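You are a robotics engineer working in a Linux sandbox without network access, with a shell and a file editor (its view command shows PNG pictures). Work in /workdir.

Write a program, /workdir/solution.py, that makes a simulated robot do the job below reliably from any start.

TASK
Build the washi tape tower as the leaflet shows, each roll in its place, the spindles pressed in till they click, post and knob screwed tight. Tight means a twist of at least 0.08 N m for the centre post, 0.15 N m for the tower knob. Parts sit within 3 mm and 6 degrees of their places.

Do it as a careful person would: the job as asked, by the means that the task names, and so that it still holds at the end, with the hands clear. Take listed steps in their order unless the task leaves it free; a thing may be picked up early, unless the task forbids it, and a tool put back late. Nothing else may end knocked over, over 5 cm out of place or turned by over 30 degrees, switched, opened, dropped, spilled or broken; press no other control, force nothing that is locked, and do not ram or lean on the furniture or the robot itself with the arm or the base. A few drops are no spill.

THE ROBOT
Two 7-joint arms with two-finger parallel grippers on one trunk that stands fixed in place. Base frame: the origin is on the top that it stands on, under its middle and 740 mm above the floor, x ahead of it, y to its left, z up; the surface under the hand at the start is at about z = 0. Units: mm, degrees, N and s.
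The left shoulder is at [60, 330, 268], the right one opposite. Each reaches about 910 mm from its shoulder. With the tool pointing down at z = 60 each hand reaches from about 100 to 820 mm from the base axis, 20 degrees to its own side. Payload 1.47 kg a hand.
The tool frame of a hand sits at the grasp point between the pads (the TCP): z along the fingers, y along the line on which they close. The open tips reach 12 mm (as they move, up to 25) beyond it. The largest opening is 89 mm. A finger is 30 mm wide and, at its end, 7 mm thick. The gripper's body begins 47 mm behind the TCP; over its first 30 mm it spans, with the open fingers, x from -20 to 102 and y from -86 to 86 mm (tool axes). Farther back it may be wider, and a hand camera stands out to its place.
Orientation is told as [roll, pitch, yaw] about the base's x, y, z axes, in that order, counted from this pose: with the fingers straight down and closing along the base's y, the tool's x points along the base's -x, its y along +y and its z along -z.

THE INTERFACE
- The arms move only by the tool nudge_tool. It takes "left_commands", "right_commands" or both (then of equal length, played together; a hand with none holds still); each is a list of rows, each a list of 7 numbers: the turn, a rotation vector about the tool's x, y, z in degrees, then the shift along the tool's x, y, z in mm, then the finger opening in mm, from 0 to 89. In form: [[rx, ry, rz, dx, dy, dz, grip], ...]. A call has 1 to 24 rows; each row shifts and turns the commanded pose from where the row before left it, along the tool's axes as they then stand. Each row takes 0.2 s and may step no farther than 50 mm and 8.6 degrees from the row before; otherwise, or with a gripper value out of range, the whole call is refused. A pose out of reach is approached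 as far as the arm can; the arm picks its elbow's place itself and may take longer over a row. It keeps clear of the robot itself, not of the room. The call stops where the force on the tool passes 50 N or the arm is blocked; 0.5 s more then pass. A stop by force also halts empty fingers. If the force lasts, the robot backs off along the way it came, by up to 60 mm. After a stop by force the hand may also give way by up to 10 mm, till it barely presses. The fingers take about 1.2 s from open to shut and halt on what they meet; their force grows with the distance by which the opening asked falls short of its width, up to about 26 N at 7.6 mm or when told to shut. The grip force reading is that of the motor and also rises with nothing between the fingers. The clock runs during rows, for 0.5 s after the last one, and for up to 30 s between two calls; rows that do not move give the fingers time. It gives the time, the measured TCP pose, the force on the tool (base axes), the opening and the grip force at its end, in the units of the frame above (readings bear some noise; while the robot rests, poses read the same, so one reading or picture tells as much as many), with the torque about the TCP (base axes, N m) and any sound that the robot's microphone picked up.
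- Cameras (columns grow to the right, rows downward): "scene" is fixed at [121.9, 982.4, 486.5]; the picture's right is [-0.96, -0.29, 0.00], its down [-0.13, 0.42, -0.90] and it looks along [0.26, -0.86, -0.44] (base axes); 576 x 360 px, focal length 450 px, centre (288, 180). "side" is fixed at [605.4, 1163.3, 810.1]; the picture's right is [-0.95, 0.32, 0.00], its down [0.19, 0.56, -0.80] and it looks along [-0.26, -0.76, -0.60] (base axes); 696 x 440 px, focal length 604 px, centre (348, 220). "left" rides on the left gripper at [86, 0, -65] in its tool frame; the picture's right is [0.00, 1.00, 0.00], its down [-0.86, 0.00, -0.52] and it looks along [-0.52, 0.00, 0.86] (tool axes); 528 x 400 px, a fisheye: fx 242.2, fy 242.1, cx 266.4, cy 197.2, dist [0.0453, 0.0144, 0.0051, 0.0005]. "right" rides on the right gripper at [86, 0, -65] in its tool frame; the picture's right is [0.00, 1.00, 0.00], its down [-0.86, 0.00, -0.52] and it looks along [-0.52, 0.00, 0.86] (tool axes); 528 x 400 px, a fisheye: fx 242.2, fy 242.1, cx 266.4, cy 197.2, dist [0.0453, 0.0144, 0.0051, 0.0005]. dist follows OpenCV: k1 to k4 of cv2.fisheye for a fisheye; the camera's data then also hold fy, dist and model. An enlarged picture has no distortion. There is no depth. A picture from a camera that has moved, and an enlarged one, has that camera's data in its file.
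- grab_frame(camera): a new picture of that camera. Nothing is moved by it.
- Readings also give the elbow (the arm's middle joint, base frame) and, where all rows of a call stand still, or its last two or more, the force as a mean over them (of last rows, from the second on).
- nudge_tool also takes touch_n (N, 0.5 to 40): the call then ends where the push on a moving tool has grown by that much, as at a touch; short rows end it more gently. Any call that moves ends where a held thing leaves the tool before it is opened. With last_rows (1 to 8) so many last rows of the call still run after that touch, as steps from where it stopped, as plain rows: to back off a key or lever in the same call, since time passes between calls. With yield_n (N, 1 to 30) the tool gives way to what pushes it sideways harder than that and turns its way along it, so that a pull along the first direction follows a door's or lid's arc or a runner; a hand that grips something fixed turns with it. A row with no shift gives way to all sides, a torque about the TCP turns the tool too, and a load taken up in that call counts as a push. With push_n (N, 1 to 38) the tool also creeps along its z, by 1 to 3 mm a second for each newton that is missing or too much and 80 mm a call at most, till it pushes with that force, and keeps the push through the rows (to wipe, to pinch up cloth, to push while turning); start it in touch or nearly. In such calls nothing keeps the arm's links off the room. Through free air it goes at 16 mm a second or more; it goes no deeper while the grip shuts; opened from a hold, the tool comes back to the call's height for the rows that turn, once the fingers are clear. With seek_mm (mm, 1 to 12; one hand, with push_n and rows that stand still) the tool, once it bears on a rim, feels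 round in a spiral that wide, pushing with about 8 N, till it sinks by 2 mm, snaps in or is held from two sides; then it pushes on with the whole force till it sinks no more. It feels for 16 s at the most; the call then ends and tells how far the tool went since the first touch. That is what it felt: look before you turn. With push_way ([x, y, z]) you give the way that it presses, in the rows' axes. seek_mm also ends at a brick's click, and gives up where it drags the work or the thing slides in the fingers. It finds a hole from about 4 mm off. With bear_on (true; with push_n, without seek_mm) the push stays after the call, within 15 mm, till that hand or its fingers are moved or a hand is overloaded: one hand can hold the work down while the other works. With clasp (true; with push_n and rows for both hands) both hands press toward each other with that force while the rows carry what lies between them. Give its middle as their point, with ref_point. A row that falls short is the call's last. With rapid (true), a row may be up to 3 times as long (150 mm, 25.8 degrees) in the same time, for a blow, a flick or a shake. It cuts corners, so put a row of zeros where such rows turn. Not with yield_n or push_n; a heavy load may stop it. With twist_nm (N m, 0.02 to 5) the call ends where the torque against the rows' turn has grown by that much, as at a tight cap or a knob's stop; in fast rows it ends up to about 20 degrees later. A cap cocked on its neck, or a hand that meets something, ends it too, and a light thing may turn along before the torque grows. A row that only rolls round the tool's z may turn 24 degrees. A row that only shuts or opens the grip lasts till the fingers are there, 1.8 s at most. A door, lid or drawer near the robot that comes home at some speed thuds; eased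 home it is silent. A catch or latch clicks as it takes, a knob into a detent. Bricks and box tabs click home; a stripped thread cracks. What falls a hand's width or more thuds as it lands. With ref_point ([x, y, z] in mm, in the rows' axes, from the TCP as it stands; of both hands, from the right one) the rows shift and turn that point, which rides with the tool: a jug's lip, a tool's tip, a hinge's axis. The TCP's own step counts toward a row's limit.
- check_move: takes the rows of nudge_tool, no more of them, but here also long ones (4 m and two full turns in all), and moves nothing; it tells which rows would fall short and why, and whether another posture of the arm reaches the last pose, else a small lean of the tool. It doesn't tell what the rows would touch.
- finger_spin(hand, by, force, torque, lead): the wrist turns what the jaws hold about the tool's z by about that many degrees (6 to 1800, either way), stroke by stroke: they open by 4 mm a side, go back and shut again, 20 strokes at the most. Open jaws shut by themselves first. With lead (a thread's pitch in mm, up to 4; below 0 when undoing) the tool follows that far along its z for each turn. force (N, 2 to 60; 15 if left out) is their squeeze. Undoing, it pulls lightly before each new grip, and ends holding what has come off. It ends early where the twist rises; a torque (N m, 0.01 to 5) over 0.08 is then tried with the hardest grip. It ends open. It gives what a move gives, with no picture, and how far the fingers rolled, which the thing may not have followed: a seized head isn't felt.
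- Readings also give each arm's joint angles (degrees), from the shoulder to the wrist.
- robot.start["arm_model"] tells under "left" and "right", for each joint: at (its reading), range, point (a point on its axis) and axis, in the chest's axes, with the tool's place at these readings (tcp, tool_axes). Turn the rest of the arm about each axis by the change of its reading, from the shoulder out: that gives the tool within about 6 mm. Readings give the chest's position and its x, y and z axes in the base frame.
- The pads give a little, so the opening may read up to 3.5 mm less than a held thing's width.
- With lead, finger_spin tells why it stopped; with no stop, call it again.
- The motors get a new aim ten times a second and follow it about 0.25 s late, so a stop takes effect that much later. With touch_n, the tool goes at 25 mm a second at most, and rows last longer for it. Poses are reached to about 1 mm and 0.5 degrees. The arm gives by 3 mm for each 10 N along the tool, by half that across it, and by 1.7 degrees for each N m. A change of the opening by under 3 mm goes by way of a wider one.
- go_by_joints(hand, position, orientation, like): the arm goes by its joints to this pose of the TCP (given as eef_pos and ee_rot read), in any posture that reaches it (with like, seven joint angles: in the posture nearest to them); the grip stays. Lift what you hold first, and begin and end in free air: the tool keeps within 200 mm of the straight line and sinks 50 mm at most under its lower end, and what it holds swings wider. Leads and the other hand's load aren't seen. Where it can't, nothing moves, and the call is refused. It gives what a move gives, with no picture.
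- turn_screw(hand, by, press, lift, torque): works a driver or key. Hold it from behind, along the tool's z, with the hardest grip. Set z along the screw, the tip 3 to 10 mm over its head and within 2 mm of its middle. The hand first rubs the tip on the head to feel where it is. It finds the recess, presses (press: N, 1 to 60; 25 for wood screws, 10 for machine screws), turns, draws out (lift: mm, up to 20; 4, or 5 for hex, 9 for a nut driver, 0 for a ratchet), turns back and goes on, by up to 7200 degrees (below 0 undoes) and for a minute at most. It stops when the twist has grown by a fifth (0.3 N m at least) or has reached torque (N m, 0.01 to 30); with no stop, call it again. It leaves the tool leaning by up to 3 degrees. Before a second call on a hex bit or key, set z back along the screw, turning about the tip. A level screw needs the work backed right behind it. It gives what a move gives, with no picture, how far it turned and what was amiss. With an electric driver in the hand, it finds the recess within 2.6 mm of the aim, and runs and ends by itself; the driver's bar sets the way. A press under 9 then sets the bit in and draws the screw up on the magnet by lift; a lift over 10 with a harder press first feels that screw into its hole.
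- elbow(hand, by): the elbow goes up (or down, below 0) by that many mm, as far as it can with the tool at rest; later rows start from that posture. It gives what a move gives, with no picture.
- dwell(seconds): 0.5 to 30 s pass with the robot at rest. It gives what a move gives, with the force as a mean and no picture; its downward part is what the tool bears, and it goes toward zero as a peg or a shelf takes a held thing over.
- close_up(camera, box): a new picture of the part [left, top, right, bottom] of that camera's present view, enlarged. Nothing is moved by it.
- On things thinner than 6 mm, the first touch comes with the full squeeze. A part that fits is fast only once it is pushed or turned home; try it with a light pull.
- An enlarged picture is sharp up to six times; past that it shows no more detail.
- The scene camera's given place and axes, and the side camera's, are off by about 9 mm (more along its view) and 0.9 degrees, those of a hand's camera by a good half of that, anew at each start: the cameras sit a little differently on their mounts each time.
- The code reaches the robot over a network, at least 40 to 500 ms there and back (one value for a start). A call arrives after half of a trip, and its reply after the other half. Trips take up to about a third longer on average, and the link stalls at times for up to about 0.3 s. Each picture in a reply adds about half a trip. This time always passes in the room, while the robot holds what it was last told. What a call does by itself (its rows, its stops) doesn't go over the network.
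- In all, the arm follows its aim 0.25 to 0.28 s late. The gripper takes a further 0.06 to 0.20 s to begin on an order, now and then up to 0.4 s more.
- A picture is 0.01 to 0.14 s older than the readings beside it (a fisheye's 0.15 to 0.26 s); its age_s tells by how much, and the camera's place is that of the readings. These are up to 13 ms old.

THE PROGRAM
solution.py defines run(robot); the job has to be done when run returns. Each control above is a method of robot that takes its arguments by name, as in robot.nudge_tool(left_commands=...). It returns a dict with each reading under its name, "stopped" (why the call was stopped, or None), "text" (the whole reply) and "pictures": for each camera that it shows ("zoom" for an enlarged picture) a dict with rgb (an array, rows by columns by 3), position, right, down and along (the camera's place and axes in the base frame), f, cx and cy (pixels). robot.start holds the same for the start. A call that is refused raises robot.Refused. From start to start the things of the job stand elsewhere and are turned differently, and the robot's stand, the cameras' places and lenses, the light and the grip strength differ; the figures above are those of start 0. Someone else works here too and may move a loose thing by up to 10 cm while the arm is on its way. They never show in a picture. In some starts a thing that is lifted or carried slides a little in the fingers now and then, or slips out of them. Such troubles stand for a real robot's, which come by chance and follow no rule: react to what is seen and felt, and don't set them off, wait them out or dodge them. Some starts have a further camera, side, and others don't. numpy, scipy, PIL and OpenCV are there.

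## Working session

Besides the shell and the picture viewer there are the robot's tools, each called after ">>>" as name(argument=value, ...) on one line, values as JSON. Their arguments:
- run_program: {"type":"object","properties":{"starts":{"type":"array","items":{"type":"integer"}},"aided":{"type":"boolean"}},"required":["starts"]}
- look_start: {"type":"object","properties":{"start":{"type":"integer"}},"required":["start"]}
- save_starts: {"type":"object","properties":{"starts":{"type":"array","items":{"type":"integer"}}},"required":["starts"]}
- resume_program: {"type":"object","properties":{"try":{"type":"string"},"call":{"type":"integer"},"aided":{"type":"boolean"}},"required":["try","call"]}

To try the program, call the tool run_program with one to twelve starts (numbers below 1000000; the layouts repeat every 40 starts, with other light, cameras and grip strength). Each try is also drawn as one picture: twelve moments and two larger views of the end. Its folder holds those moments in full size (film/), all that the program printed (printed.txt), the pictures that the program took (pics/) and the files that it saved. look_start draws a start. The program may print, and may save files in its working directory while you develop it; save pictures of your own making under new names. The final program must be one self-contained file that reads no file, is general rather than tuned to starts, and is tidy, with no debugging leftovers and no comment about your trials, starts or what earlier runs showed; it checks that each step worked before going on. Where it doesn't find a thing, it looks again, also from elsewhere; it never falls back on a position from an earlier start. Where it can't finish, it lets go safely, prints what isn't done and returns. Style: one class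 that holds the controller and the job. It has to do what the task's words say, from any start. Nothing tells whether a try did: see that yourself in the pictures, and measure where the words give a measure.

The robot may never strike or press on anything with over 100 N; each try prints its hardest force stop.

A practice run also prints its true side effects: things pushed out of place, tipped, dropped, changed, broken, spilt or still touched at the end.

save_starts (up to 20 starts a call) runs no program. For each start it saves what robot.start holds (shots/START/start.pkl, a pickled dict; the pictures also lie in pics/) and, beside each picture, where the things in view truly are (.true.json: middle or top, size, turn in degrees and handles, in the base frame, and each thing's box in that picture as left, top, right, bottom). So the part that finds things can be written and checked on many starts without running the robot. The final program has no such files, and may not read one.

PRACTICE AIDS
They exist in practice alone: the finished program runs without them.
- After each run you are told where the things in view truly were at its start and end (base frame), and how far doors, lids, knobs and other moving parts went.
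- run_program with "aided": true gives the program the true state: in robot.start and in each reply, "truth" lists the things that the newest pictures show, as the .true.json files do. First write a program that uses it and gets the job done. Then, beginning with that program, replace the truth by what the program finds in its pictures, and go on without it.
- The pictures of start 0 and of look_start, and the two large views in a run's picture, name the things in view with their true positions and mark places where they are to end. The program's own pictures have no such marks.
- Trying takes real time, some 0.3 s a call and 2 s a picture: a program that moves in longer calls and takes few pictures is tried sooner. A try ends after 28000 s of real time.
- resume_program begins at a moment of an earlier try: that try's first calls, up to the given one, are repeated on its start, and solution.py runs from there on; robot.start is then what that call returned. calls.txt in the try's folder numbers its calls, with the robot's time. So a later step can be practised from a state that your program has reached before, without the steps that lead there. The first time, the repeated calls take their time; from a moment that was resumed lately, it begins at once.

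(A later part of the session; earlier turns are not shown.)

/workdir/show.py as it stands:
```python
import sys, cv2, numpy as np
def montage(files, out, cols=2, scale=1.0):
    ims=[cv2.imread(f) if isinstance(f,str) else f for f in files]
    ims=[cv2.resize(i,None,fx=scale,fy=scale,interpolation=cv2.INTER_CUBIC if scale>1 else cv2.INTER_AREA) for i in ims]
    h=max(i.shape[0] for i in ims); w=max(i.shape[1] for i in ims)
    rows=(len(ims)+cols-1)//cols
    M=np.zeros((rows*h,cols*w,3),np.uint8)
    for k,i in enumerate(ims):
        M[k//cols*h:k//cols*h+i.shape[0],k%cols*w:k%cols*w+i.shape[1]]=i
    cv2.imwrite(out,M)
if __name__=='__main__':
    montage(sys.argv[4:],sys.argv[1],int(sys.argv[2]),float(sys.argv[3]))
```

View /workdir/v/a.png

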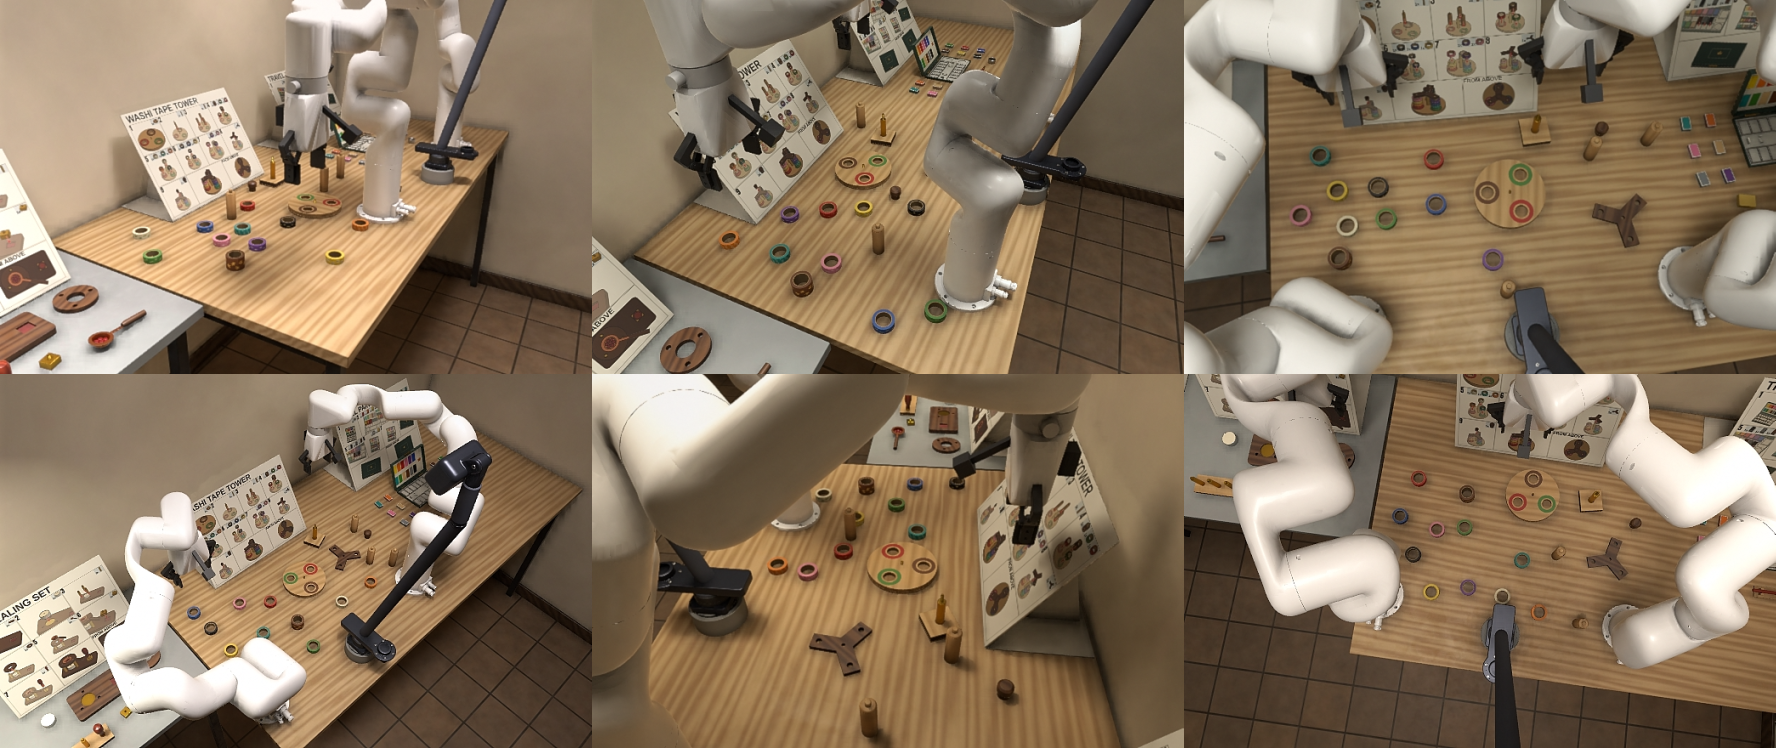

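```bash
cd /workdir; cat > lib0.py <<'E'
import numpy as np, cv2, time, pickle
from scipy.spatial.transform import Rotation as Rot
R0=np.diag([-1.,1.,-1.])
def rmat(rpy): return Rot.from_euler('xyz',rpy,degrees=True).as_matrix()@R0
def rpy_of(R): return Rot.from_matrix(R@R0.T).as_euler('xyz',degrees=True)
def project(pic,P):
    P=np.atleast_2d(P).astype(float)-np.array(pic['position'])
    x,y,z=P@np.array(pic['right']),P@np.array(pic['down']),P@np.array(pic['along'])
    if pic.get('model')=='fisheye':
        r=np.hypot(x,y)+1e-9; th=np.arctan2(r,z); k=pic['dist']
        d=th*(1+k[0]*th**2+k[1]*th**4+k[2]*th**6+k[3]*th**8)
        return np.stack([pic['cx']+pic['f']*d*x/r,pic['cy']+pic['fy']*d*y/r],1)
    return np.stack([pic['cx']+pic['f']*x/z,pic['cy']+pic['f']*y/z],1)
class B:
    def __init__(s,robot):
        s.r=robot; s.last=robot.start; s.grip={h:89 for h in('left','right')}
        s.cmd={h:s.pose(h) for h in('left','right')}; s.saved=[]
    def note(s,r,tag=''):
        s.last=r
        print(tag,'|',[l for l in r['text'].split('\n') if not any(k in l.split(':')[0] for k in('joint','elbow','chest','ee_rot','eef_pos','_force','moment','gap'))],r['stopped'])
        return r
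    def pose(s,h): return np.array(s.last[h+'_eef_pos'],float),rmat(s.last[h+'_ee_rot'])
    def sync(s,h): s.cmd[h]=s.pose(h)
    def st(s,h):
        r=s.last; print('   ',h,r[h+'_eef_pos'],r[h+'_ee_rot'],'F',r[h+'_force'],'M',r[h+'_moment'],'gap',r[h+'_finger_gap'],r[h+'_grasp_force'],'J',r[h+'_joint angles'])
    def rows(s,h,p,R,step=40,grip=None,n=None):
        p0,Ra=s.cmd[h]
        if grip is not None: s.grip[h]=grip
        rv=Rot.from_matrix(Ra.T@R).as_rotvec(degrees=True)
        if n is None: n=max(1,int(np.ceil(max(np.linalg.norm(p-p0)/step,np.linalg.norm(rv)/8.4))))
        out=[];Rc=Ra
        for i in range(n):
            out.append([*map(float,rv/n),*map(float,Rc.T@(p-p0)/n),s.grip[h]])
            Rc=Rc@Rot.from_rotvec(rv/n,degrees=True).as_matrix()
        return out
    def move(s,h,p,rpy=None,step=40,grip=None,n=None,tag='',still=1,**k):
        p=np.array(p,float); R=s.cmd[h][1] if rpy is None else rmat(rpy)
        rows=s.rows(h,p,R,step,grip,n)
        rows+=[[0,0,0,0,0,0,s.grip[h]]]*still
        s.cmd[h]=(p,R)
        for i in range(0,len(rows),24):
            s.note(s.r.nudge_tool(**{h+'_commands':rows[i:i+24]},**k),f'move {tag} {np.round(p,1)} {rpy}')
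            if s.last['stopped']: s.sync(h); break
        s.st(h); return s.last
    def joints(s,h,p,rpy,like=None):
        k={} if like is None else {'like':like}
        try: s.note(s.r.go_by_joints(hand=h,position=list(map(float,p)),orientation=list(map(float,rpy)),**k),f'joints {p} {rpy}')
        except s.r.Refused as e: print('refused',e); return
        s.cmd[h]=(np.array(p,float),rmat(rpy)); s.st(h)
    def keep(s,r,key,h,tag):
        pic=dict(r['pictures'][key]); pic['hand']=h; pic['tag']=tag; pic['tcp']=s.last[h+'_eef_pos'];pic['rot']=s.last[h+'_ee_rot']; s.saved.append(pic); return pic
    def grab(s,h,tag=''):
        s.fish=s.keep(s.r.grab_frame(camera=h),h,h,tag); return s.fish
    def zoom(s,h,P,half,tag=''):
        pic=dict(s.r.start['pictures'][h]) if h in s.r.start.get('pictures',{}) else dict(f=242.2,fy=242.1,cx=266.4,cy=197.2,dist=[0.0453, 0.0144, 0.0051, 0.0005],model='fisheye')
        p,R=s.pose(h)
        pic.update(position=p+R@[86,0,-65],right=R@[0,1,0],down=R@[-0.856,0,-0.517],along=R@[-0.517,0,0.856])
        u,v=project(pic,P)[0]
        return s.keep(s.r.close_up(camera=h,box=[int(max(0,u-half)),int(max(0,v-half)),int(min(527,u+half)),int(min(399,v+half))]),'zoom',h,tag)
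    def dump(s): pickle.dump(s.saved,open('pics.pkl','wb'))
    def check(s,h,p,rpy):
        rows=s.rows(h,np.array(p,float),rmat(rpy),n=1)
        r=s.r.check_move(**{h+'_commands':rows}); print('check',h,p,rpy,{k:v for k,v in r.items() if k not in('pictures',)})
E
cp lib0.py solution.py; cat >> solution.py <<'E'
def run(robot):
    b=B(robot)
    C=np.array([368,117,15.])
    def around(h,yaws):
        for yaw,pitch,d in yaws:
            R=rmat([0,pitch,yaw]); al=R@[-0.517,0,0.856]
            cam=C-al*d
            b.move(h,cam-R@[86,0,-65],[0,pitch,yaw]); b.grab(h,'base'); b.zoom(h,C,242*90/d,'base')
    b.joints('left',[300,450,350],[0,0,90],like=[-30,-20,0,120,0,70,60])
    around('right',[(0,0,260),(0,30,260),(-45,15,350),(-90,0,240),(-135,25,300),(-135,0,240)])
    b.move('right',[350,-100,200],[0,0,-70])
    for yaw,p in ((-70,[330,-30,140]),(0,[300,-130,120]),(0,[300,-200,150]),(30,[330,-200,130])):
        b.move('right',p,[0,0,yaw]); b.grab('right','parts')
        for P,hh in (([328,-130,40],60),([415,-90,12],40),([493,-18,40],50),([178,-109,9],90)):
            try: b.zoom('right',P,hh,'part%d'%P[0])
            except Exception as e: print(e)
    b.move('right',[230,-109,160],[0,10,0]); b.zoom('right',[178,-109,9],90,'plate')
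    b.move('right',[250,-200,160],[0,0,-60]); b.move('right',[200,-160,160],[0,10,-90]); b.zoom('right',[178,-109,9],90,'plate')
    for p,rpy in (([86,31,70],[0,0,180]),([86,31,70],[0,0,-90]),([86,31,70],[0,20,-179]),([99,6,20],[0,0,-179]),([70,-97,20],[0,0,-120]),([159,-332,70],[0,0,-179]),([96,-414,20],[0,0,120]),([96,-414,20],[0,20,113]),([113,-414,20],[0,0,122])):
        b.check('right',p,rpy)
    b.move('right',[300,-250,300],[0,0,-90])
    b.move('left',[368,160,300],[0,0,90]);b.move('left',[368,160,300],[0,0,0])
    around('left',[(0,0,260),(0,30,260),(45,15,350),(90,0,240),(135,25,300),(135,0,240)])
    # look at the right gripper
    b.move('left',[350,150,250],[0,0,90]); b.move('left',[350,100,280],[0,0,-0])
    b.dump()
E
```

```text
(no output)
```

>>> run_program(starts=[0])

```text
start 0: the program ran to its end; ended at 104 s after 81 calls; force stops 0; side effects: none; picture: runs/005_start0/film.png
truly, at the start (base frame, mm): tape tower base middle [368.0, 117.0, 13.0], turned -85.0 degrees; three-armed plate middle [178.0, -109.0, 5.0], turned -83.0 degrees; maple washi roll middle [236.0, 106.0, 8.0], turned -20.0 degrees; striped washi roll middle [197.0, 172.0, 8.0], turned -91.0 degrees; daisy washi roll middle [376.0, 431.0, 8.0], turned 7.0 degrees; spotted washi roll middle [502.0, 482.0, 8.0], turned -114.0 degrees; fern washi roll middle [300.0, 246.0, 8.0], turned 179.0 degrees; striped washi roll middle [493.0, 197.0, 8.0], turned 85.0 degrees; starry washi roll middle [191.0, 263.0, 8.0], turned -119.0 degrees; spotted washi roll middle [180.0, 381.0, 8.0], turned 82.0 degrees; maple washi roll middle [100.0, 455.0, 15.0], turned -4.0 degrees; fern washi roll middle [302.0, 339.0, 8.0], turned 175.0 degrees; starry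 washi roll middle [379.0, 298.0, 8.0], turned -84.0 degrees; centre post middle [493.0, -18.0, 46.0], turned -97.0 degrees; tape spindle middle [328.0, -130.0, 41.0], turned 93.0 degrees; tape spindle middle [438.0, -246.0, 41.0], turned -15.0 degrees
truly, at the end (base frame, mm): tape tower base middle [368.0, 117.0, 13.0], turned -85.0 degrees; three-armed plate middle [178.0, -109.0, 5.0], turned -83.0 degrees; maple washi roll middle [236.0, 106.0, 8.0], turned -20.0 degrees; striped washi roll middle [197.0, 172.0, 8.0], turned -91.0 degrees; daisy washi roll middle [376.0, 431.0, 8.0], turned 7.0 degrees; spotted washi roll middle [502.0, 482.0, 8.0], turned -114.0 degrees; fern washi roll middle [300.0, 246.0, 8.0], turned 179.0 degrees; striped washi roll middle [493.0, 197.0, 8.0], turned 85.0 degrees; starry washi roll middle [191.0, 263.0, 8.0], turned -119.0 degrees; spotted washi roll middle [180.0, 381.0, 8.0], turned 82.0 degrees; maple washi roll middle [100.0, 455.0, 15.0], turned -4.0 degrees; fern washi roll middle [302.0, 339.0, 8.0], turned 175.0 degrees; starry washi roll middle [379.0, 298.0, 8.0], turned -84.0 degrees; centre post middle [493.0, -18.0, 46.0], turned -97.0 degrees; tape spindle middle [328.0, -130.0, 41.0], turned 93.0 degrees; tape spindle middle [438.0, -246.0, 41.0], turned -15.0 degrees
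at the shoulder); short by 228.0 mm and 111.0 degrees; no clear posture reaches the last pose from here; it does with the tool turned by [7.0, 29.0, 0.0] degrees about the base axes)'}
move  [ 300. -250.  300.] [0, 0, -90] | ['time: 68.8'] None
    right [301.1, -250.8, 300.6] [-0.1, 0.1, -89.8] F [0.5, 0.8, 0.4] M [0.01, 0.0, -0.01] gap 88.8 0.2 J [29.8, -45.9, -8.0, 142.1, -5.7, 83.6, -65.3]
move  [368. 160. 300.] [0, 0, 90] | ['time: 71.5'] None
    left [367.7, 159.1, 299.9] [0.0, -0.1, 89.8] F [-0.5, -0.6, -1.0] M [-0.02, 0.02, 0.0] gap 88.8 0.0 J [69.7, -30.3, -32.2, 128.5, -16.0, 78.3, -45.7]
move  [368. 160. 300.] [0, 0, 0] | ['time: 74.9'] None
    left [368.3, 160.0, 300.1] [-0.2, -0.2, -0.1] F [-0.5, -0.7, 0.5] M [-0.01, 0.0, 0.0] gap 88.8 0.0 J [90.0, -39.9, -45.4, 127.6, -27.4, 83.3, -124.7]
move  [319.6 117.  172.6] [0, 0, 0] | ['time: 76.9'] None
    left [319.9, 117.3, 172.0] [0.0, 0.0, 0.1] F [-0.5, 0.2, -0.6] M [0.0, -0.01, 0.0] gap 88.8 0.0 J [93.5, -35.1, -50.7, 146.9, -30.7, 61.0, -115.3]
move  [404.8 117.  175.7] [0, 30, 0] | ['time: 80.4'] None
    left [404.7, 117.2, 176.0] [-0.1, 29.9, -0.2] F [-0.8, 0.3, 0.1] M [0.01, 0.03, -0.01] gap 88.8 0.1 J [143.3, -30.8, -108.7, 109.6, -11.0, 85.3, -138.4]
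move  [346.1  95.1 266.2] [0, 15, 45] | ['time: 84.3'] None
    left [346.4, 96.3, 266.5] [-0.2, 15.0, 45.0] F [0.5, 0.2, -0.3] M [-0.01, -0.01, -0.01] gap 88.8 0.0 J [84.5, -28.3, -45.9, 130.0, -5.2, 71.1, -90.9]
move  [368.   78.9 155.4] [0, 0, 90] | ['time: 88.2'] None
    left [368.4, 79.9, 155.4] [0.1, -0.2, 90.0] F [0.1, 0.0, 0.6] M [0.0, -0.03, -0.02] gap 88.8 0.1 J [75.6, -10.0, -35.9, 138.4, -7.7, 50.1, -44.9]
move  [355. 130. 218.] [0, 25, 135] | ['time: 92.4'] None
    left [354.5, 130.6, 218.4] [0.1, 25.2, 135.2] F [-0.8, 0.4, 0.6] M [0.02, 0.0, 0.0] gap 88.8 0.1 J [53.2, -42.6, -23.0, 161.4, -17.7, 34.9, 0.2]
move  [394.9  90.1 155.4] [0, 0, 135] | ['time: 96.1'] None
    left [395.5, 90.1, 155.9] [-0.1, -0.2, 135.0] F [0.4, -0.2, 0.4] M [0.01, -0.03, -0.02] gap 88.8 0.0 J [63.7, -6.0, -27.7, 135.4, -3.9, 50.1, -6.4]
move  [350. 150. 250.] [0, 0, 90] | ['time: 100.2'] None
    left [350.5, 151.0, 250.4] [0.1, 0.0, 89.9] F [0.2, -0.1, -0.7] M [-0.01, 0.02, 0.01] gap 88.8 0.1 J [66.9, -30.4, -29.9, 137.5, -15.5, 70.2, -44.2]
move  [350. 100. 280.] [0, 0, 0] | ['time: 103.5'] None
    left [350.1, 100.0, 280.3] [0.1, -0.1, 0.1] F [0.5, 0.2, 0.2] M [0.01, 0.0, -0.02] gap 88.8 0.0 J [90.5, -30.1, -42.6, 128.2, -20.6, 75.8, -122.6]
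```

```bash
cd /workdir; d=runs/005_start0; ls $d; grep -E "^check|refused|^joints" $d/printed.txt; head -30 $d/printed.txt
```

```text
calls.txt
film
film.png
pics
pics.pkl
printed.txt
solution.py
joints [300, 450, 350] [0, 0, 90] | ['time: 2.5'] None
check right [86, 31, 70] [0, 0, 180] {'stopped': None, 'text': 'every row is in reach', 'every row is in reach': ''}
check right [86, 31, 70] [0, 0, -90] {'stopped': None, 'text': 'every row is in reach', 'every row is in reach': ''}
check right [86, 31, 70] [0, 20, -179] {'stopped': None, 'text': "right hand would fall short: row 1 (row 1: the arm would meet the robot's body; short by 22.0 mm and 8.0 degrees; no clear posture reaches the last pose from here; it does with the tool turned by [-14.0, 0.0, -5.0] degrees about the base axes)", 'right hand would fall short': "row 1 (row 1: the arm would meet the robot's body; short by 22.0 mm and 8.0 degrees; no clear posture reaches the last pose from here; it does with the tool turned by [-14.0, 0.0, -5.0] degrees about the base axes)"}
check right [99, 6, 20] [0, 0, -179] {'stopped': None, 'text': 'every row is in reach', 'every row is in reach': ''}
check right [70, -97, 20] [0, 0, -120] {'stopped': None, 'text': 'every row is in reach', 'every row is in reach': ''}
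check right [159, -332, 70] [0, 0, -179] {'stopped': None, 'text': 'right hand would fall short: row 1 (row 1: joint 2, 4 at its end (1 is at the shoulder); short by 107.0 mm and 48.0 degrees; no clear posture reaches the last pose from here; it does with the tool turned by [-22.0, 21.0, 0.0] degrees about the base axes)', 'right hand would fall short': 'row 1 (row 1: joint 2, 4 at its end (1 is at the shoulder); short by 107.0 mm and 48.0 degrees; no clear posture reaches the last pose from here; it does with the tool turned by [-22.0, 21.0, 0.0] degrees about the base axes)'}
check right [96, -414, 20] [0, 0, 120] {'stopped': None, 'text': 'right hand would fall short: row 1 (row 1: joint 2, 4 at its end (1 is at the shoulder); short by 236.0 mm and 114.0 degrees; no clear posture reaches the last pose from here; it does with the tool turned by [26.0, 15.0, 0.0] degrees about the base axes)', 'right hand would fall short': 'row 1 (row 1: joint 2, 4 at its end (1 is at the shoulder); short by 236.0 mm and 114.0 degrees; no clear posture reaches the last pose from here; it does with the tool turned by [26.0, 15.0, 0.0] degrees about the base axes)'}
check right [96, -414, 20] [0, 20, 113] {'stopped': None, 'text': 'right hand would fall short: row 1 (row 1: joint 2, 4 at its end (1 is at the shoulder); short by 251.0 mm and 127.0 degrees; no clear posture reaches the last pose from here)', 'right hand would fall short': 'row 1 (row 1: joint 2, 4 at its end (1 is at the shoulder); short by 251.0 mm and 127.0 degrees; no clear posture reaches the last pose from here)'}
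check right [113, -414, 20] [0, 0, 122] {'stopped': None, 'text': 'right hand would fall short: row 1 (row 1: joint 2, 4 at its end (1 is at the shoulder); short by 228.0 mm and 111.0 degrees; no clear posture reaches the last pose from here; it does with the tool turned by [7.0, 29.0, 0.0] degrees about the base axes)', 'right hand would fall short': 'row 1 (row 1: joint 2, 4 at its end (1 is at the shoulder); short by 228.0 mm and 111.0 degrees; no clear posture reaches the last pose from here; it does with the tool turned by [7.0, 29.0, 0.0] degrees about the base axes)'}
joints [300, 450, 350] [0, 0, 90] | ['time: 2.5'] None
    left [300.0, 449.4, 349.8] [-0.2, 0.0, 89.9] F [-0.4, 0.3, 0.0] M [-0.02, 0.01, 0.02] gap 88.8 0.0 J [49.4, -64.5, -36.9, 128.1, -34.7, 107.4, -70.4]
move  [319.6 117.  172.6] [0, 0, 0] | ['time: 4.7'] None
    right [319.7, 117.3, 172.5] [0.0, 0.0, 0.0] F [0.5, -0.3, -0.7] M [0.02, 0.02, 0.02] gap 88.8 0.0 J [51.0, 12.3, 9.5, 111.4, -2.4, 56.6, -118.5]
move  [404.8 117.  175.7] [0, 30, 0] | ['time: 8.2'] None
    right [404.7, 116.2, 175.3] [-0.2, 30.1, 0.1] F [0.2, 0.6, 0.2] M [-0.01, -0.02, -0.05] gap 88.8 0.1 J [37.0, 40.3, 10.3, 69.7, 14.4, 92.1, -136.3]
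move  [346.1 138.9 266.2] [0, 15, -45] | ['time: 12.2'] None
    right [346.3, 138.4, 265.6] [0.1, 15.1, -44.9] F [0.1, 0.7, -0.2] M [0.0, 0.0, 0.0] gap 88.8 0.2 J [46.3, 12.2, 7.1, 97.3, 14.4, 68.9, -86.9]
move  [368.  155.1 155.4] [0, 0, -90] | ['time: 16.1'] None
    right [367.6, 154.5, 155.1] [0.2, -0.2, -89.9] F [0.0, 0.4, -0.3] M [0.01, -0.03, -0.01] gap 88.8 0.1 J [59.5, 23.7, -2.2, 97.9, 0.7, 58.5, -32.9]
move  [355. 104. 218.] [0, 25, -135] | ['time: 20.3'] None
    right [354.6, 103.8, 217.9] [-0.1, 25.1, -134.8] F [-0.2, -0.5, 0.5] M [0.0, -0.02, 0.0] gap 88.8 0.0 J [62.2, -3.1, -5.5, 131.5, -11.1, 27.4, 20.2]
move  [394.9 143.9 155.4] [0, 0, -135] | ['time: 24.0'] None
    right [394.9, 143.2, 155.1] [0.2, -0.1, -135.0] F [0.3, 0.1, -0.5] M [0.0, -0.01, -0.02] gap 88.8 0.2 J [58.7, 24.9, -4.7, 96.2, 2.1, 59.2, 8.4]
move  [ 350. -100.  200.] [0, 0, -70] | ['time: 28.8'] None
    right [349.9, -101.3, 199.7] [-0.2, 0.0, -69.9] F [-0.4, 0.9, 0.5] M [-0.02, 0.03, -0.03] gap 88.8 0.1 J [51.5, -17.7, -12.5, 139.4, -4.3, 58.2, -68.2]
move  [330. -30. 140.] [0, 0, -70] | ['time: 30.6'] None
    right [329.9, -30.6, 139.4] [-0.2, 0.0, -69.9] F [0.3, 0.2, -0.3] M [0.01, 0.0, 0.0] gap 88.8 0.2 J [55.4, -5.3, -7.4, 138.5, -0.8, 47.0, -61.5]
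move  [ 300. -130.  120.] [0, 0, 0] | ['time: 37.5'] None
    right [299.4, -130.4, 119.7] [0.1, 0.0, 0.0] F [0.3, 0.9, 0.4] M [0.02, -0.01, 0.0] gap 88.8 0.1 J [56.6, -22.2, -17.7, 157.4, -9.4, 44.2, -133.0]
move  [ 300. -200.  150.] [0, 0, 0] | ['time: 43.0'] None
    right [299.9, -200.3, 149.3] [0.1, -0.1, -0.1] F [0.5, -0.4, -0.2] M [-0.01, -0.02, -0.01] gap 88.8 0.1 J [50.3, -37.4, -22.4, 161.1, -16.3, 55.1, -138.3]
move  [ 330. -200.  130.] [0, 0, 30] | ['time: 49.0'] None
    right [329.8, -200.6, 130.5] [0.1, 0.1, 30.1] F [-0.2, 0.2, -0.4] M [0.02, 0.01, 0.01] gap 88.8 0.0 J [57.2, -29.9, -32.9, 158.0, -20.6, 49.8, -168.4]
move  [ 230. -109.  160.] [0, 10, 0] | ['time: 54.9'] None
    right [228.8, -109.9, 160.5] [-0.3, 10.0, 0.3] F [-0.8, 1.2, 0.3] M [-0.01, -0.03, 0.01] gap 88.8 0.0 J [64.0, -29.3, -16.2, 154.1, -0.5, 61.0, -129.8]
move  [ 250. -200.  160.] [0, 0, -60] | ['time: 58.6'] None
    right [250.1, -200.4, 160.2] [-0.1, -0.2, -60.1] F [-1.0, -0.4, 0.3] M [-0.03, 0.02, 0.01] gap 88.8 0.0 J [39.7, -48.5, -5.3, 166.7, -4.7, 61.8, -81.5]
move  [ 200. -160.  160.] [0, 10, -90] | ['time: 60.6'] None
    right [199.5, -160.9, 159.8] [-0.1, 10.0, -89.8] F [-0.1, -0.2, -0.4] M [-0.01, -0.04, -0.01] gap 88.8 0.2 J [40.9, -61.7, 3.1, 174.0, 11.5, 61.5, -52.6]
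```

```bash
cd /workdir; cat > cal0.py <<'E'
import pickle,numpy as np,cv2
from lib0 import *
from scipy.optimize import least_squares
pics=pickle.load(open('runs/005_start0/pics.pkl','rb'))
def corr(pic,c):
    A=np.array([pic['right'],pic['down'],pic['along']]).T
    q=dict(pic); q['position']=np.array(pic['position'])+A@c[:3]
    A=A@Rot.from_rotvec(c[3:6],degrees=True).as_matrix()
    q['right'],q['down'],q['along']=A.T
    if len(c)>6:
        q['f']=pic['f']*(1+c[6]/100)
        if 'fy' in q: q['fy']=pic['fy']*(1+c[6]/100)
    return q
def backproj(pic,uv,z):
    d=np.outer((uv[:,0]-pic['cx'])/pic['f'],pic['right'])+np.outer((uv[:,1]-pic['cy'])/pic['f'],pic['down'])+pic['along']
    return pic['position']+d*((z-pic['position'][2])/d[:,2])[:,None]
def edges(pic,P,N,w):
    im=cv2.GaussianBlur(pic['rgb'].astype(np.float32),(0,0),0.8)
    t=np.linspace(-w,w,61)
    uv=np.stack([project(pic,P+N*k) for k in t],1).astype(np.float32)
    pr=cv2.remap(im,uv[...,0],uv[...,1],cv2.INTER_LINEAR,borderValue=(np.nan,)*3)
    g=np.linalg.norm(pr[:,2:]-pr[:,:-2],axis=2); ok=~np.isnan(g).any(1); g=np.nan_to_num(g)
    i=g.argmax(1); ok&=(i>2)&(i<56)
    out=[]
    for k in np.where(ok)[0]:
        gg=np.maximum(g[k]-0.5*g[k,i[k]],0); 
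        lo=i[k]
        while lo>0 and gg[lo-1]>0: lo-=1
        hi=i[k]
        while hi<58 and gg[hi+1]>0: hi+=1
        tt=(gg[lo:hi+1]*t[1+lo:2+hi]).sum()/gg[lo:hi+1].sum()
        out.append(project(pic,P[k]+N[k]*tt)[0])
    return np.array(out)
if __name__=='__main__':
  res={}
  for h in('right','left'):
    Z=[p for p in pics if p['hand']==h and p['tag']=='base' and 'model' not in p]
    obs=[]
    for n,p in enumerate(Z):
        im=cv2.GaussianBlur(p['rgb'],(0,0),1.5).astype(float)+1
        r,g,b=im[...,0],im[...,1],im[...,2]
        cs=[]
        for m in ((r/g>2.0),(g/r>1.2)):
            k,lab,st,ce=cv2.connectedComponentsWithStats(m.astype(np.uint8)); j=1+st[1:,4].argmax()
            v,u=np.where(lab==j); Q=backproj(p,np.stack([u,v],1),15); cs.append((Q.min(0)+Q.max(0))/2)
        mid=(cs[0]+cs[1])/2; d=cs[0]-cs[1]; nn=np.array([d[1],-d[0],0])*np.sqrt(3)/2
        cs.append(mid+nn); print(np.round(np.mean(cs,0),1),np.linalg.norm(d).round(1),np.round(Q.max(0)-Q.min(0),1))
        a=np.linspace(0,2*np.pi,60,endpoint=False); N=np.stack([np.cos(a),np.sin(a),0*a],1)
        for k,c in enumerate(cs):
            for j,rr in enumerate((24.5,16)):
                obs.append((n,k,j,edges(p,c+N*rr,N,2.0)))
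    def f(x,usef):
        out=[]
        c=x[:7] if usef else x[:6]
        Q=[corr(p,c) for p in Z]
        for n,k,j,uv in obs:
            P=backproj(Q[n],uv,x[9]); a=np.radians(x[10]+120*k)
            out.append(np.linalg.norm(P[:,:2]-x[7:9]-x[11]*np.array([np.cos(a),np.sin(a)]),axis=1)-x[12+j])
        return np.concatenate(out+[[x[6]*0.001]])
    for usef in(0,1):
        r=least_squares(f,[0,0,0,0,0,0,0,368,117,15,125,45,24.5,16],args=(usef,),loss='soft_l1',f_scale=0.1)
        print(h,np.round(r.x,2),np.median(abs(r.fun)),np.std(r.fun))
        if not usef: res[h]=r.x[:6]
    for n,p in enumerate(Z):
        q=corr(p,r.x[:7]); 
        def g(y):
            return np.concatenate([np.linalg.norm(backproj(q,uv,r.x[9])[:,:2]-y[:2]-r.x[11]*np.array([np.cos(np.radians(y[2]+120*k)),np.sin(np.radians(y[2]+120*k))]),axis=1)-r.x[12+j] for m,k,j,uv in obs if m==n])
        print(np.round(least_squares(g,r.x[[7,8,10]],loss='soft_l1',f_scale=0.1).x,2))
  pickle.dump(res,open('cal_start0.pkl','wb'))
E
python3 cal0.py
```

```text
[366.9 118.9  15. ] 81.2 [48.8 49.5  0. ]
[366.8 118.6  15. ] 81.5 [49.1 49.2  0. ]
[368.2 119.5  15. ] 80.8 [49.  49.1  0. ]
[369.7 118.7  15. ] 81.1 [49.3 48.8  0. ]
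[370.6 116.9  15. ] 81.1 [48.9 49.3  0. ]
[370.4 117.1  15. ] 81.2 [49.  49.1  0. ]
right [-1.5600e+00  5.3000e-01  4.9100e+00 -2.1000e-01 -2.0000e-02  6.0000e-02
 -0.0000e+00  3.6822e+02  1.1709e+02  1.5470e+01  1.2476e+02  4.6000e+01
  2.4900e+01  1.6510e+01] 0.04985190962319308 0.07994986785802169
right [-1.5600e+00  5.2000e-01  4.9200e+00 -2.1000e-01 -2.0000e-02  6.0000e-02
  6.0000e-02  3.6822e+02  1.1709e+02  1.5460e+01  1.2476e+02  4.5970e+01
  2.4880e+01  1.6500e+01] 0.049829107830339225 0.07995778705552405
[368.36 117.15 124.75]
[368.21 117.1  124.75]
[368.16 117.06 124.77]
[368.11 117.16 124.76]
[368.29 116.97 124.76]
[368.25 117.11 124.76]
[368.5 109.   15. ] 78.7 [47.3 48.   0. ]
[368.1 109.1  15. ] 78.7 [47.3 47.4  0. ]
[374.1 112.2  15. ] 78.9 [47.8 48.   0. ]
[375.3 118.1  15. ] 78.8 [47.4 47.3  0. ]
[372.4 123.8  15. ] 78.8 [47.2 47.4  0. ]
[372.1 123.4  15. ] 78.7 [47.3 47.6  0. ]
left [ 7.2400e+00  3.3000e-01 -4.2800e+00  2.6000e-01  1.8000e-01 -3.5000e-01
  0.0000e+00  3.6736e+02  1.1698e+02  1.5480e+01  1.2491e+02  4.5960e+01
  2.4880e+01  1.6490e+01] 0.06695440950987219 0.11453102504378858
left [ 7.1500e+00  3.0000e-01 -4.0700e+00  2.6000e-01  1.8000e-01 -3.6000e-01
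  1.1100e+00  3.6735e+02  1.1699e+02  1.5420e+01  1.2493e+02  4.5440e+01
  2.4600e+01  1.6300e+01] 0.06444108967397 0.11202850553389902
[367.48 116.99 124.93]
[367.31 116.97 124.93]
[367.27 117.01 124.93]
[367.39 116.92 124.92]
[367.41 117.27 124.92]
[367.3  116.88 124.92]
```

```bash
cd /workdir; cat > meas.py <<'E'
from cal0 import *
from show import montage
cal=pickle.load(open('cal_start0.pkl','rb'))
for p in pics: print(p['tag'],p['hand'],'model' in p,p['f'],p['tcp'],end=' ; ')
def ortho(p,c,z,half,s):
    g=(np.arange(int(2*half*s))+.5)/s-half
    X,Y=np.meshgrid(-g,-g,indexing='ij')
    P=np.stack([c[0]+X,c[1]+Y,0*X+z],-1).reshape(-1,3)
    uv=project(p,P).reshape(*X.shape,2).astype(np.float32)
    return cv2.remap(p['rgb'],uv[...,0],uv[...,1],cv2.INTER_LINEAR)[...,::-1].copy()
Q=[corr(p,cal[p['hand']]) for p in pics]
ims=[]
for tag in('part328','part415','part493','part178'):
    ims+=[p['rgb'][...,::-1] for p in Q if p['tag']==tag][:4]
montage(ims,'v/a.png',4,0.8)
E
python3 meas.py
```

```text
base right True 242.2 [319.7, 117.3, 172.5] ; base right False 712.5 [319.7, 117.3, 172.5] ; base right True 242.2 [404.7, 116.2, 175.3] ; base right False 708.2 [404.7, 116.2, 175.3] ; base right True 242.2 [346.3, 138.4, 265.6] ; base right False 983.9 [346.3, 138.4, 265.6] ; base right True 242.2 [367.6, 154.5, 155.1] ; base right False 645.3 [367.6, 154.5, 155.1] ; base right True 242.2 [354.6, 103.8, 217.9] ; base right False 835.7 [354.6, 103.8, 217.9] ; base right True 242.2 [394.9, 143.2, 155.1] ; base right False 644.5 [394.9, 143.2, 155.1] ; parts right True 242.2 [329.9, -30.6, 139.4] ; part328 right False 925.2 [329.9, -30.6, 139.4] ; part415 right False 1451.5 [329.9, -30.6, 139.4] ; part493 right False 805.0 [329.9, -30.6, 139.4] ; part178 right False 414.1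 [329.9, -30.6, 139.4] ; parts right True 242.2 [299.4, -130.4, 119.7] ; part328 right False 1004.6 [299.4, -130.4, 119.7] ; part415 right False 1388.4 [299.4, -130.4, 119.7] ; part493 right False 819.4 [299.4, -130.4, 119.7] ; part178 right False 539.3 [299.4, -130.4, 119.7] ; parts right True 242.2 [299.9, -200.3, 149.3] ; part328 right False 926.0 [299.9, -200.3, 149.3] ; part415 right False 1300.9 [299.9, -200.3, 149.3] ; part493 right False 787.6 [299.9, -200.3, 149.3] ; part178 right False 426.8 [299.9, -200.3, 149.3] ; parts right True 242.2 [329.8, -200.6, 130.5] ; part328 right False 922.0 [329.8, -200.6, 130.5] ; part415 right False 1372.1 [329.8, -200.6, 130.5] ; part493 right False 846.4 [329.8, -200.6, 130.5] ; part178 right False 258.3 [329.8, -200.6, 130.5] ; plate right False 598.1 [228.8, -109.9, 160.5] ; plate right False 591.0 [199.5, -160.9, 159.8] ; base left True 242.2 [319.9, 117.3, 172.0] ; base left False 712.5 [319.9, 117.3, 172.0] ; base left True 242.2 [404.7, 117.2, 176.0] ; base left False 708.2 [404.7, 117.2, 176.0] ; base left True 242.2 [346.4, 96.3, 266.5] ; base left False 991.4 [346.4, 96.3, 266.5] ; base left True 242.2 [368.4, 79.9, 155.4] ; base left False 644.9 [368.4, 79.9, 155.4] ; base left True 242.2 [354.5, 130.6, 218.4] ; base left False 835.7 [354.5, 130.6, 218.4] ; base left True 242.2 [395.5, 90.1, 155.9] ; base left False 649.7 [395.5, 90.1, 155.9] ; 
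```

View /workdir/v/a.png

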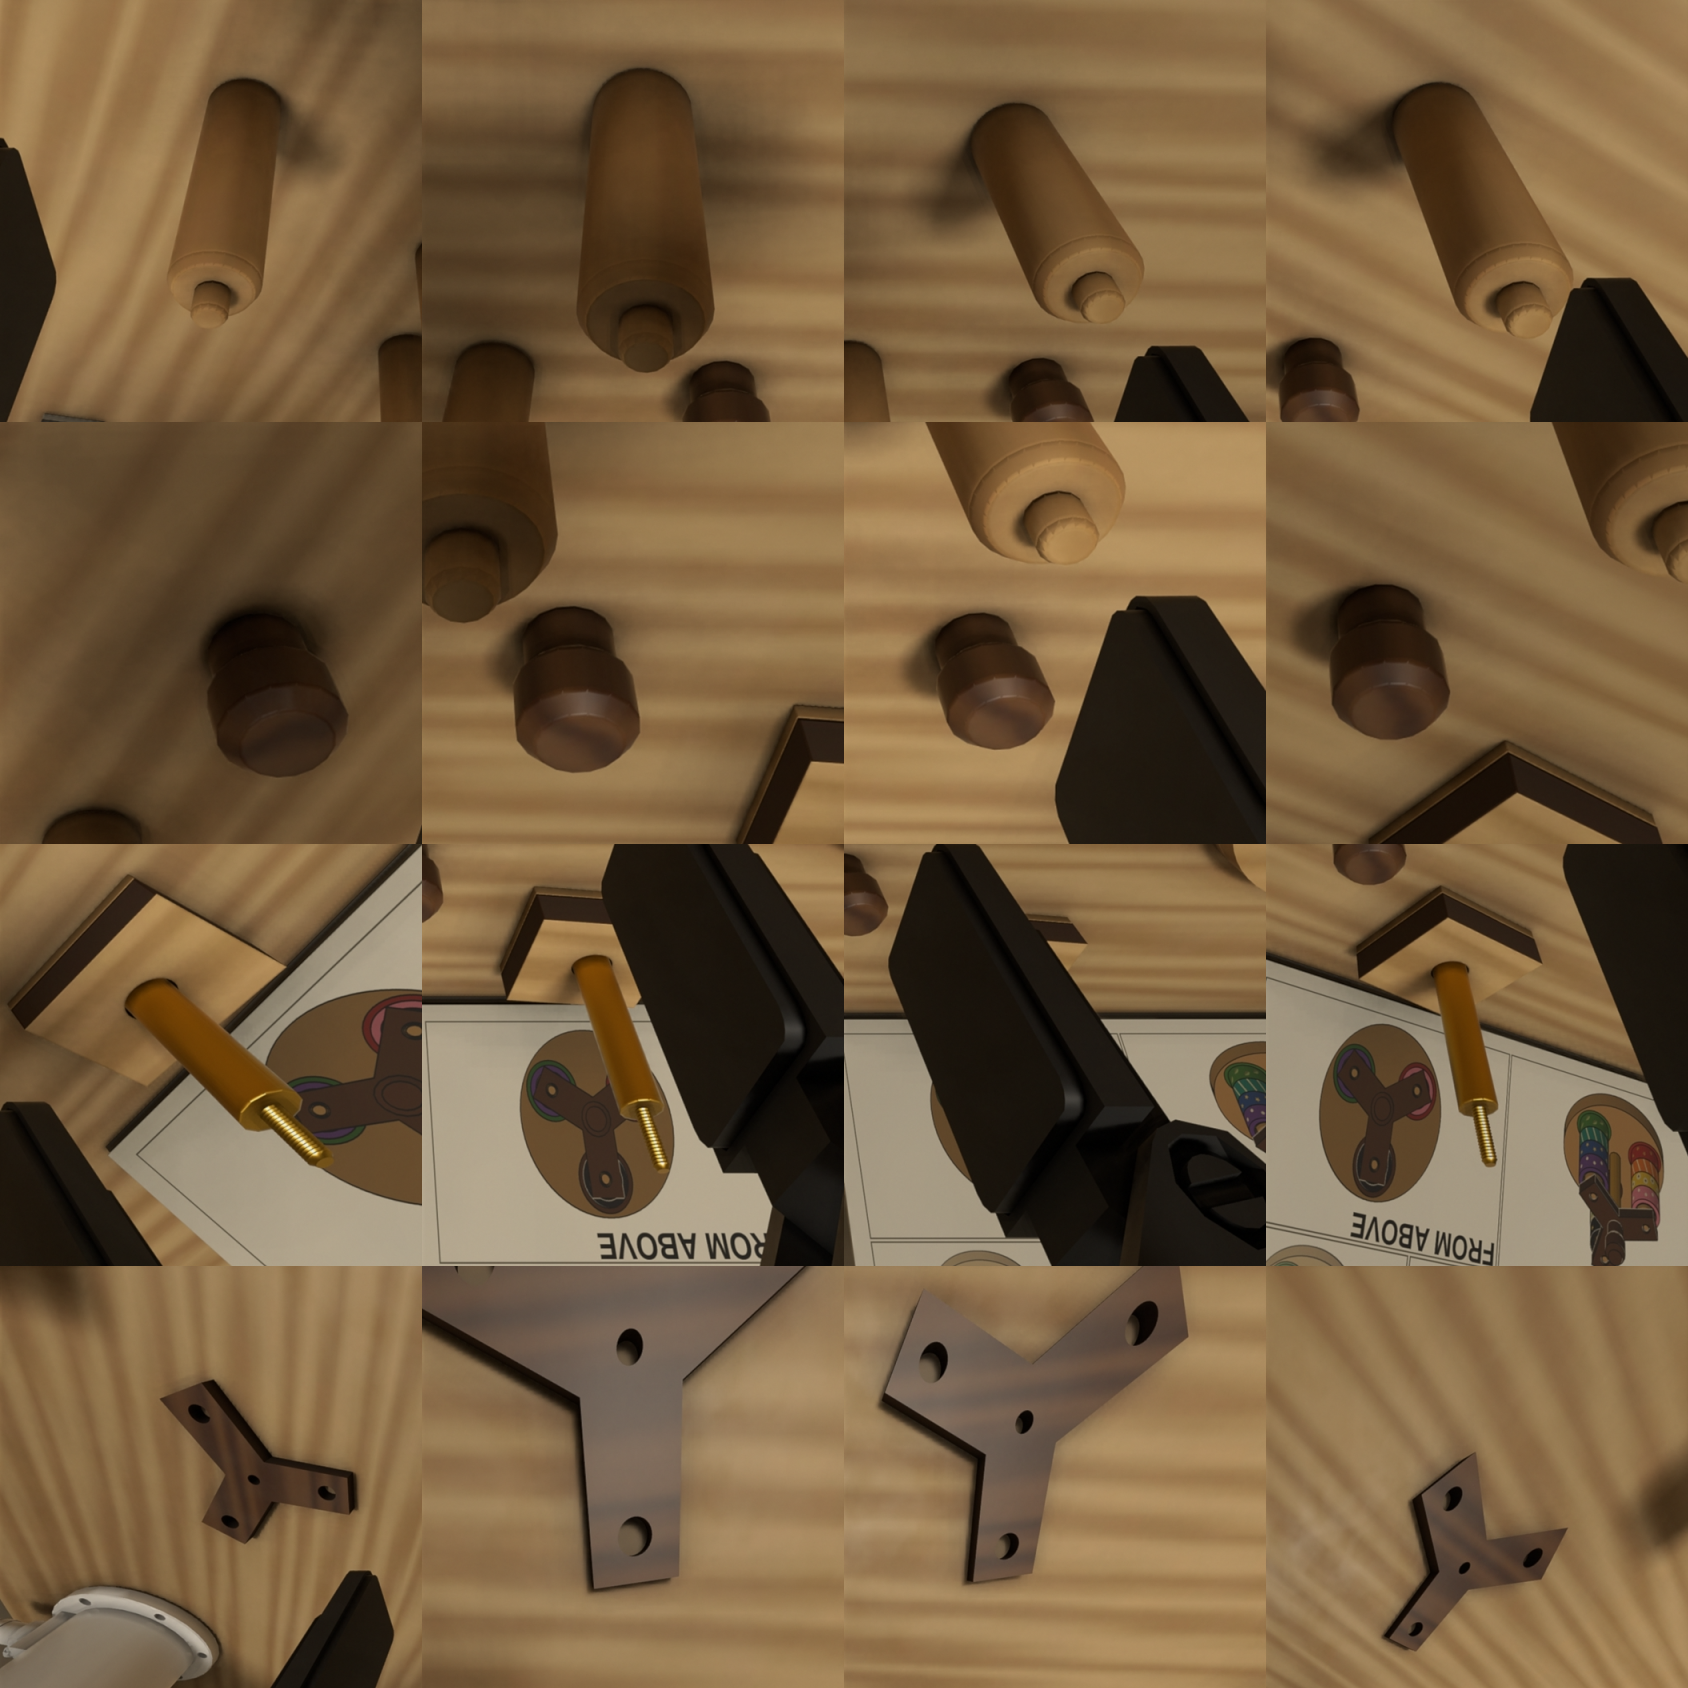

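```bash
cd /workdir; sed -i '/^for p in pics: print/d' meas.py; cat > meas2.py <<'E'
from meas import *
def tri(tag,pts):
    V=[p for p in Q if p['tag']==tag]; A=np.zeros((3,3));b=np.zeros(3)
    for i,(u,v) in pts.items():
        p=V[i]; u=(u%422+.5)/.8-.5; v=(v%422+.5)/.8-.5
        d=(u-p['cx'])/p['f']*p['right']+(v-p['cy'])/p['f']*p['down']+p['along']; d/=np.linalg.norm(d)
        M=np.eye(3)-np.outer(d,d); A+=M; b+=M@p['position']
    return np.linalg.solve(A,b)
sp=tri('part328',{0:(208,315),1:(646,355),2:(1104,308),3:(1529,322)})
kn=tri('part415',{0:(288,742),1:(578,735),2:(1002,720),3:(1392,708)})
po=tri('part493',{0:(322,1158),1:(662,1166),3:(1490,1162)})
print(sp,kn,po)
print('holder',tri('part493',{0:(163,894),1:(538,922),3:(1357,978)}),tri('part493',{0:(28,1032),3:(1447,918)}),tri('part493',{0:(150,1088),3:(1541,962)}))
def prof(p,c,half,z0,z1,s=8):
    d=c[:2]-p['position'][:2]; d/=np.linalg.norm(d); t=np.array([d[1],-d[0]])
    a=np.arange(int(2*half*s))/s-half; z=z1-np.arange(int((z1-z0)*s))/s
    Zz,A=np.meshgrid(z,a,indexing='ij')
    P=np.stack([c[0]+t[0]*A,c[1]+t[1]*A,Zz],-1).reshape(-1,3)
    uv=project(p,P).reshape(*A.shape,2).astype(np.float32)
    im=cv2.remap(p['rgb'],uv[...,0],uv[...,1],cv2.INTER_LINEAR)[...,::-1].copy()
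    im=(255*(im/255.)**.6).astype(np.uint8)
    for zz in range(z0,z1,5):
        y=int((z1-zz)*s); cv2.line(im,(0,y),(12,y),(255,255,255)); cv2.putText(im,str(zz),(14,y+4),0,.4,(255,255,255))
        for aa in range(-half,half,5): cv2.circle(im,(int((aa+half)*s),y),1,(255,255,0),-1)
    return im
V=lambda t:[p for p in Q if p['tag']==t]
montage([prof(V('part328')[0],sp,20,-20,100),prof(V('part328')[2],sp,20,-20,100),prof(V('part415')[2],kn,20,-20,100),prof(V('part415')[3],kn,20,-20,100),prof(V('part493')[0],po,20,-20,100),prof(V('part493')[3],po,20,-20,100)],'v/a.png',6,1)
ims=[ortho(p,[178,-109],9,70,6) for p in V('plate')]
for im in ims:
    for i in range(0,840,60):
        for j in range(0,840,60): cv2.circle(im,(i,j),1,(255,255,0),-1)
montage(ims,'v/b.png',2,1)
E
python3 meas2.py
```

```text
[ 327.99314243 -129.88816445   82.64718745] [ 435.41643864 -103.32597401   28.02807754] [493.69982367 -18.1734475   87.09094279]
holder [556.70587197  -8.16813418 -42.1507737 ] [461.20692552 -44.83407307  17.0768825 ] [447.5165769  -23.97174549  55.50306236]
```

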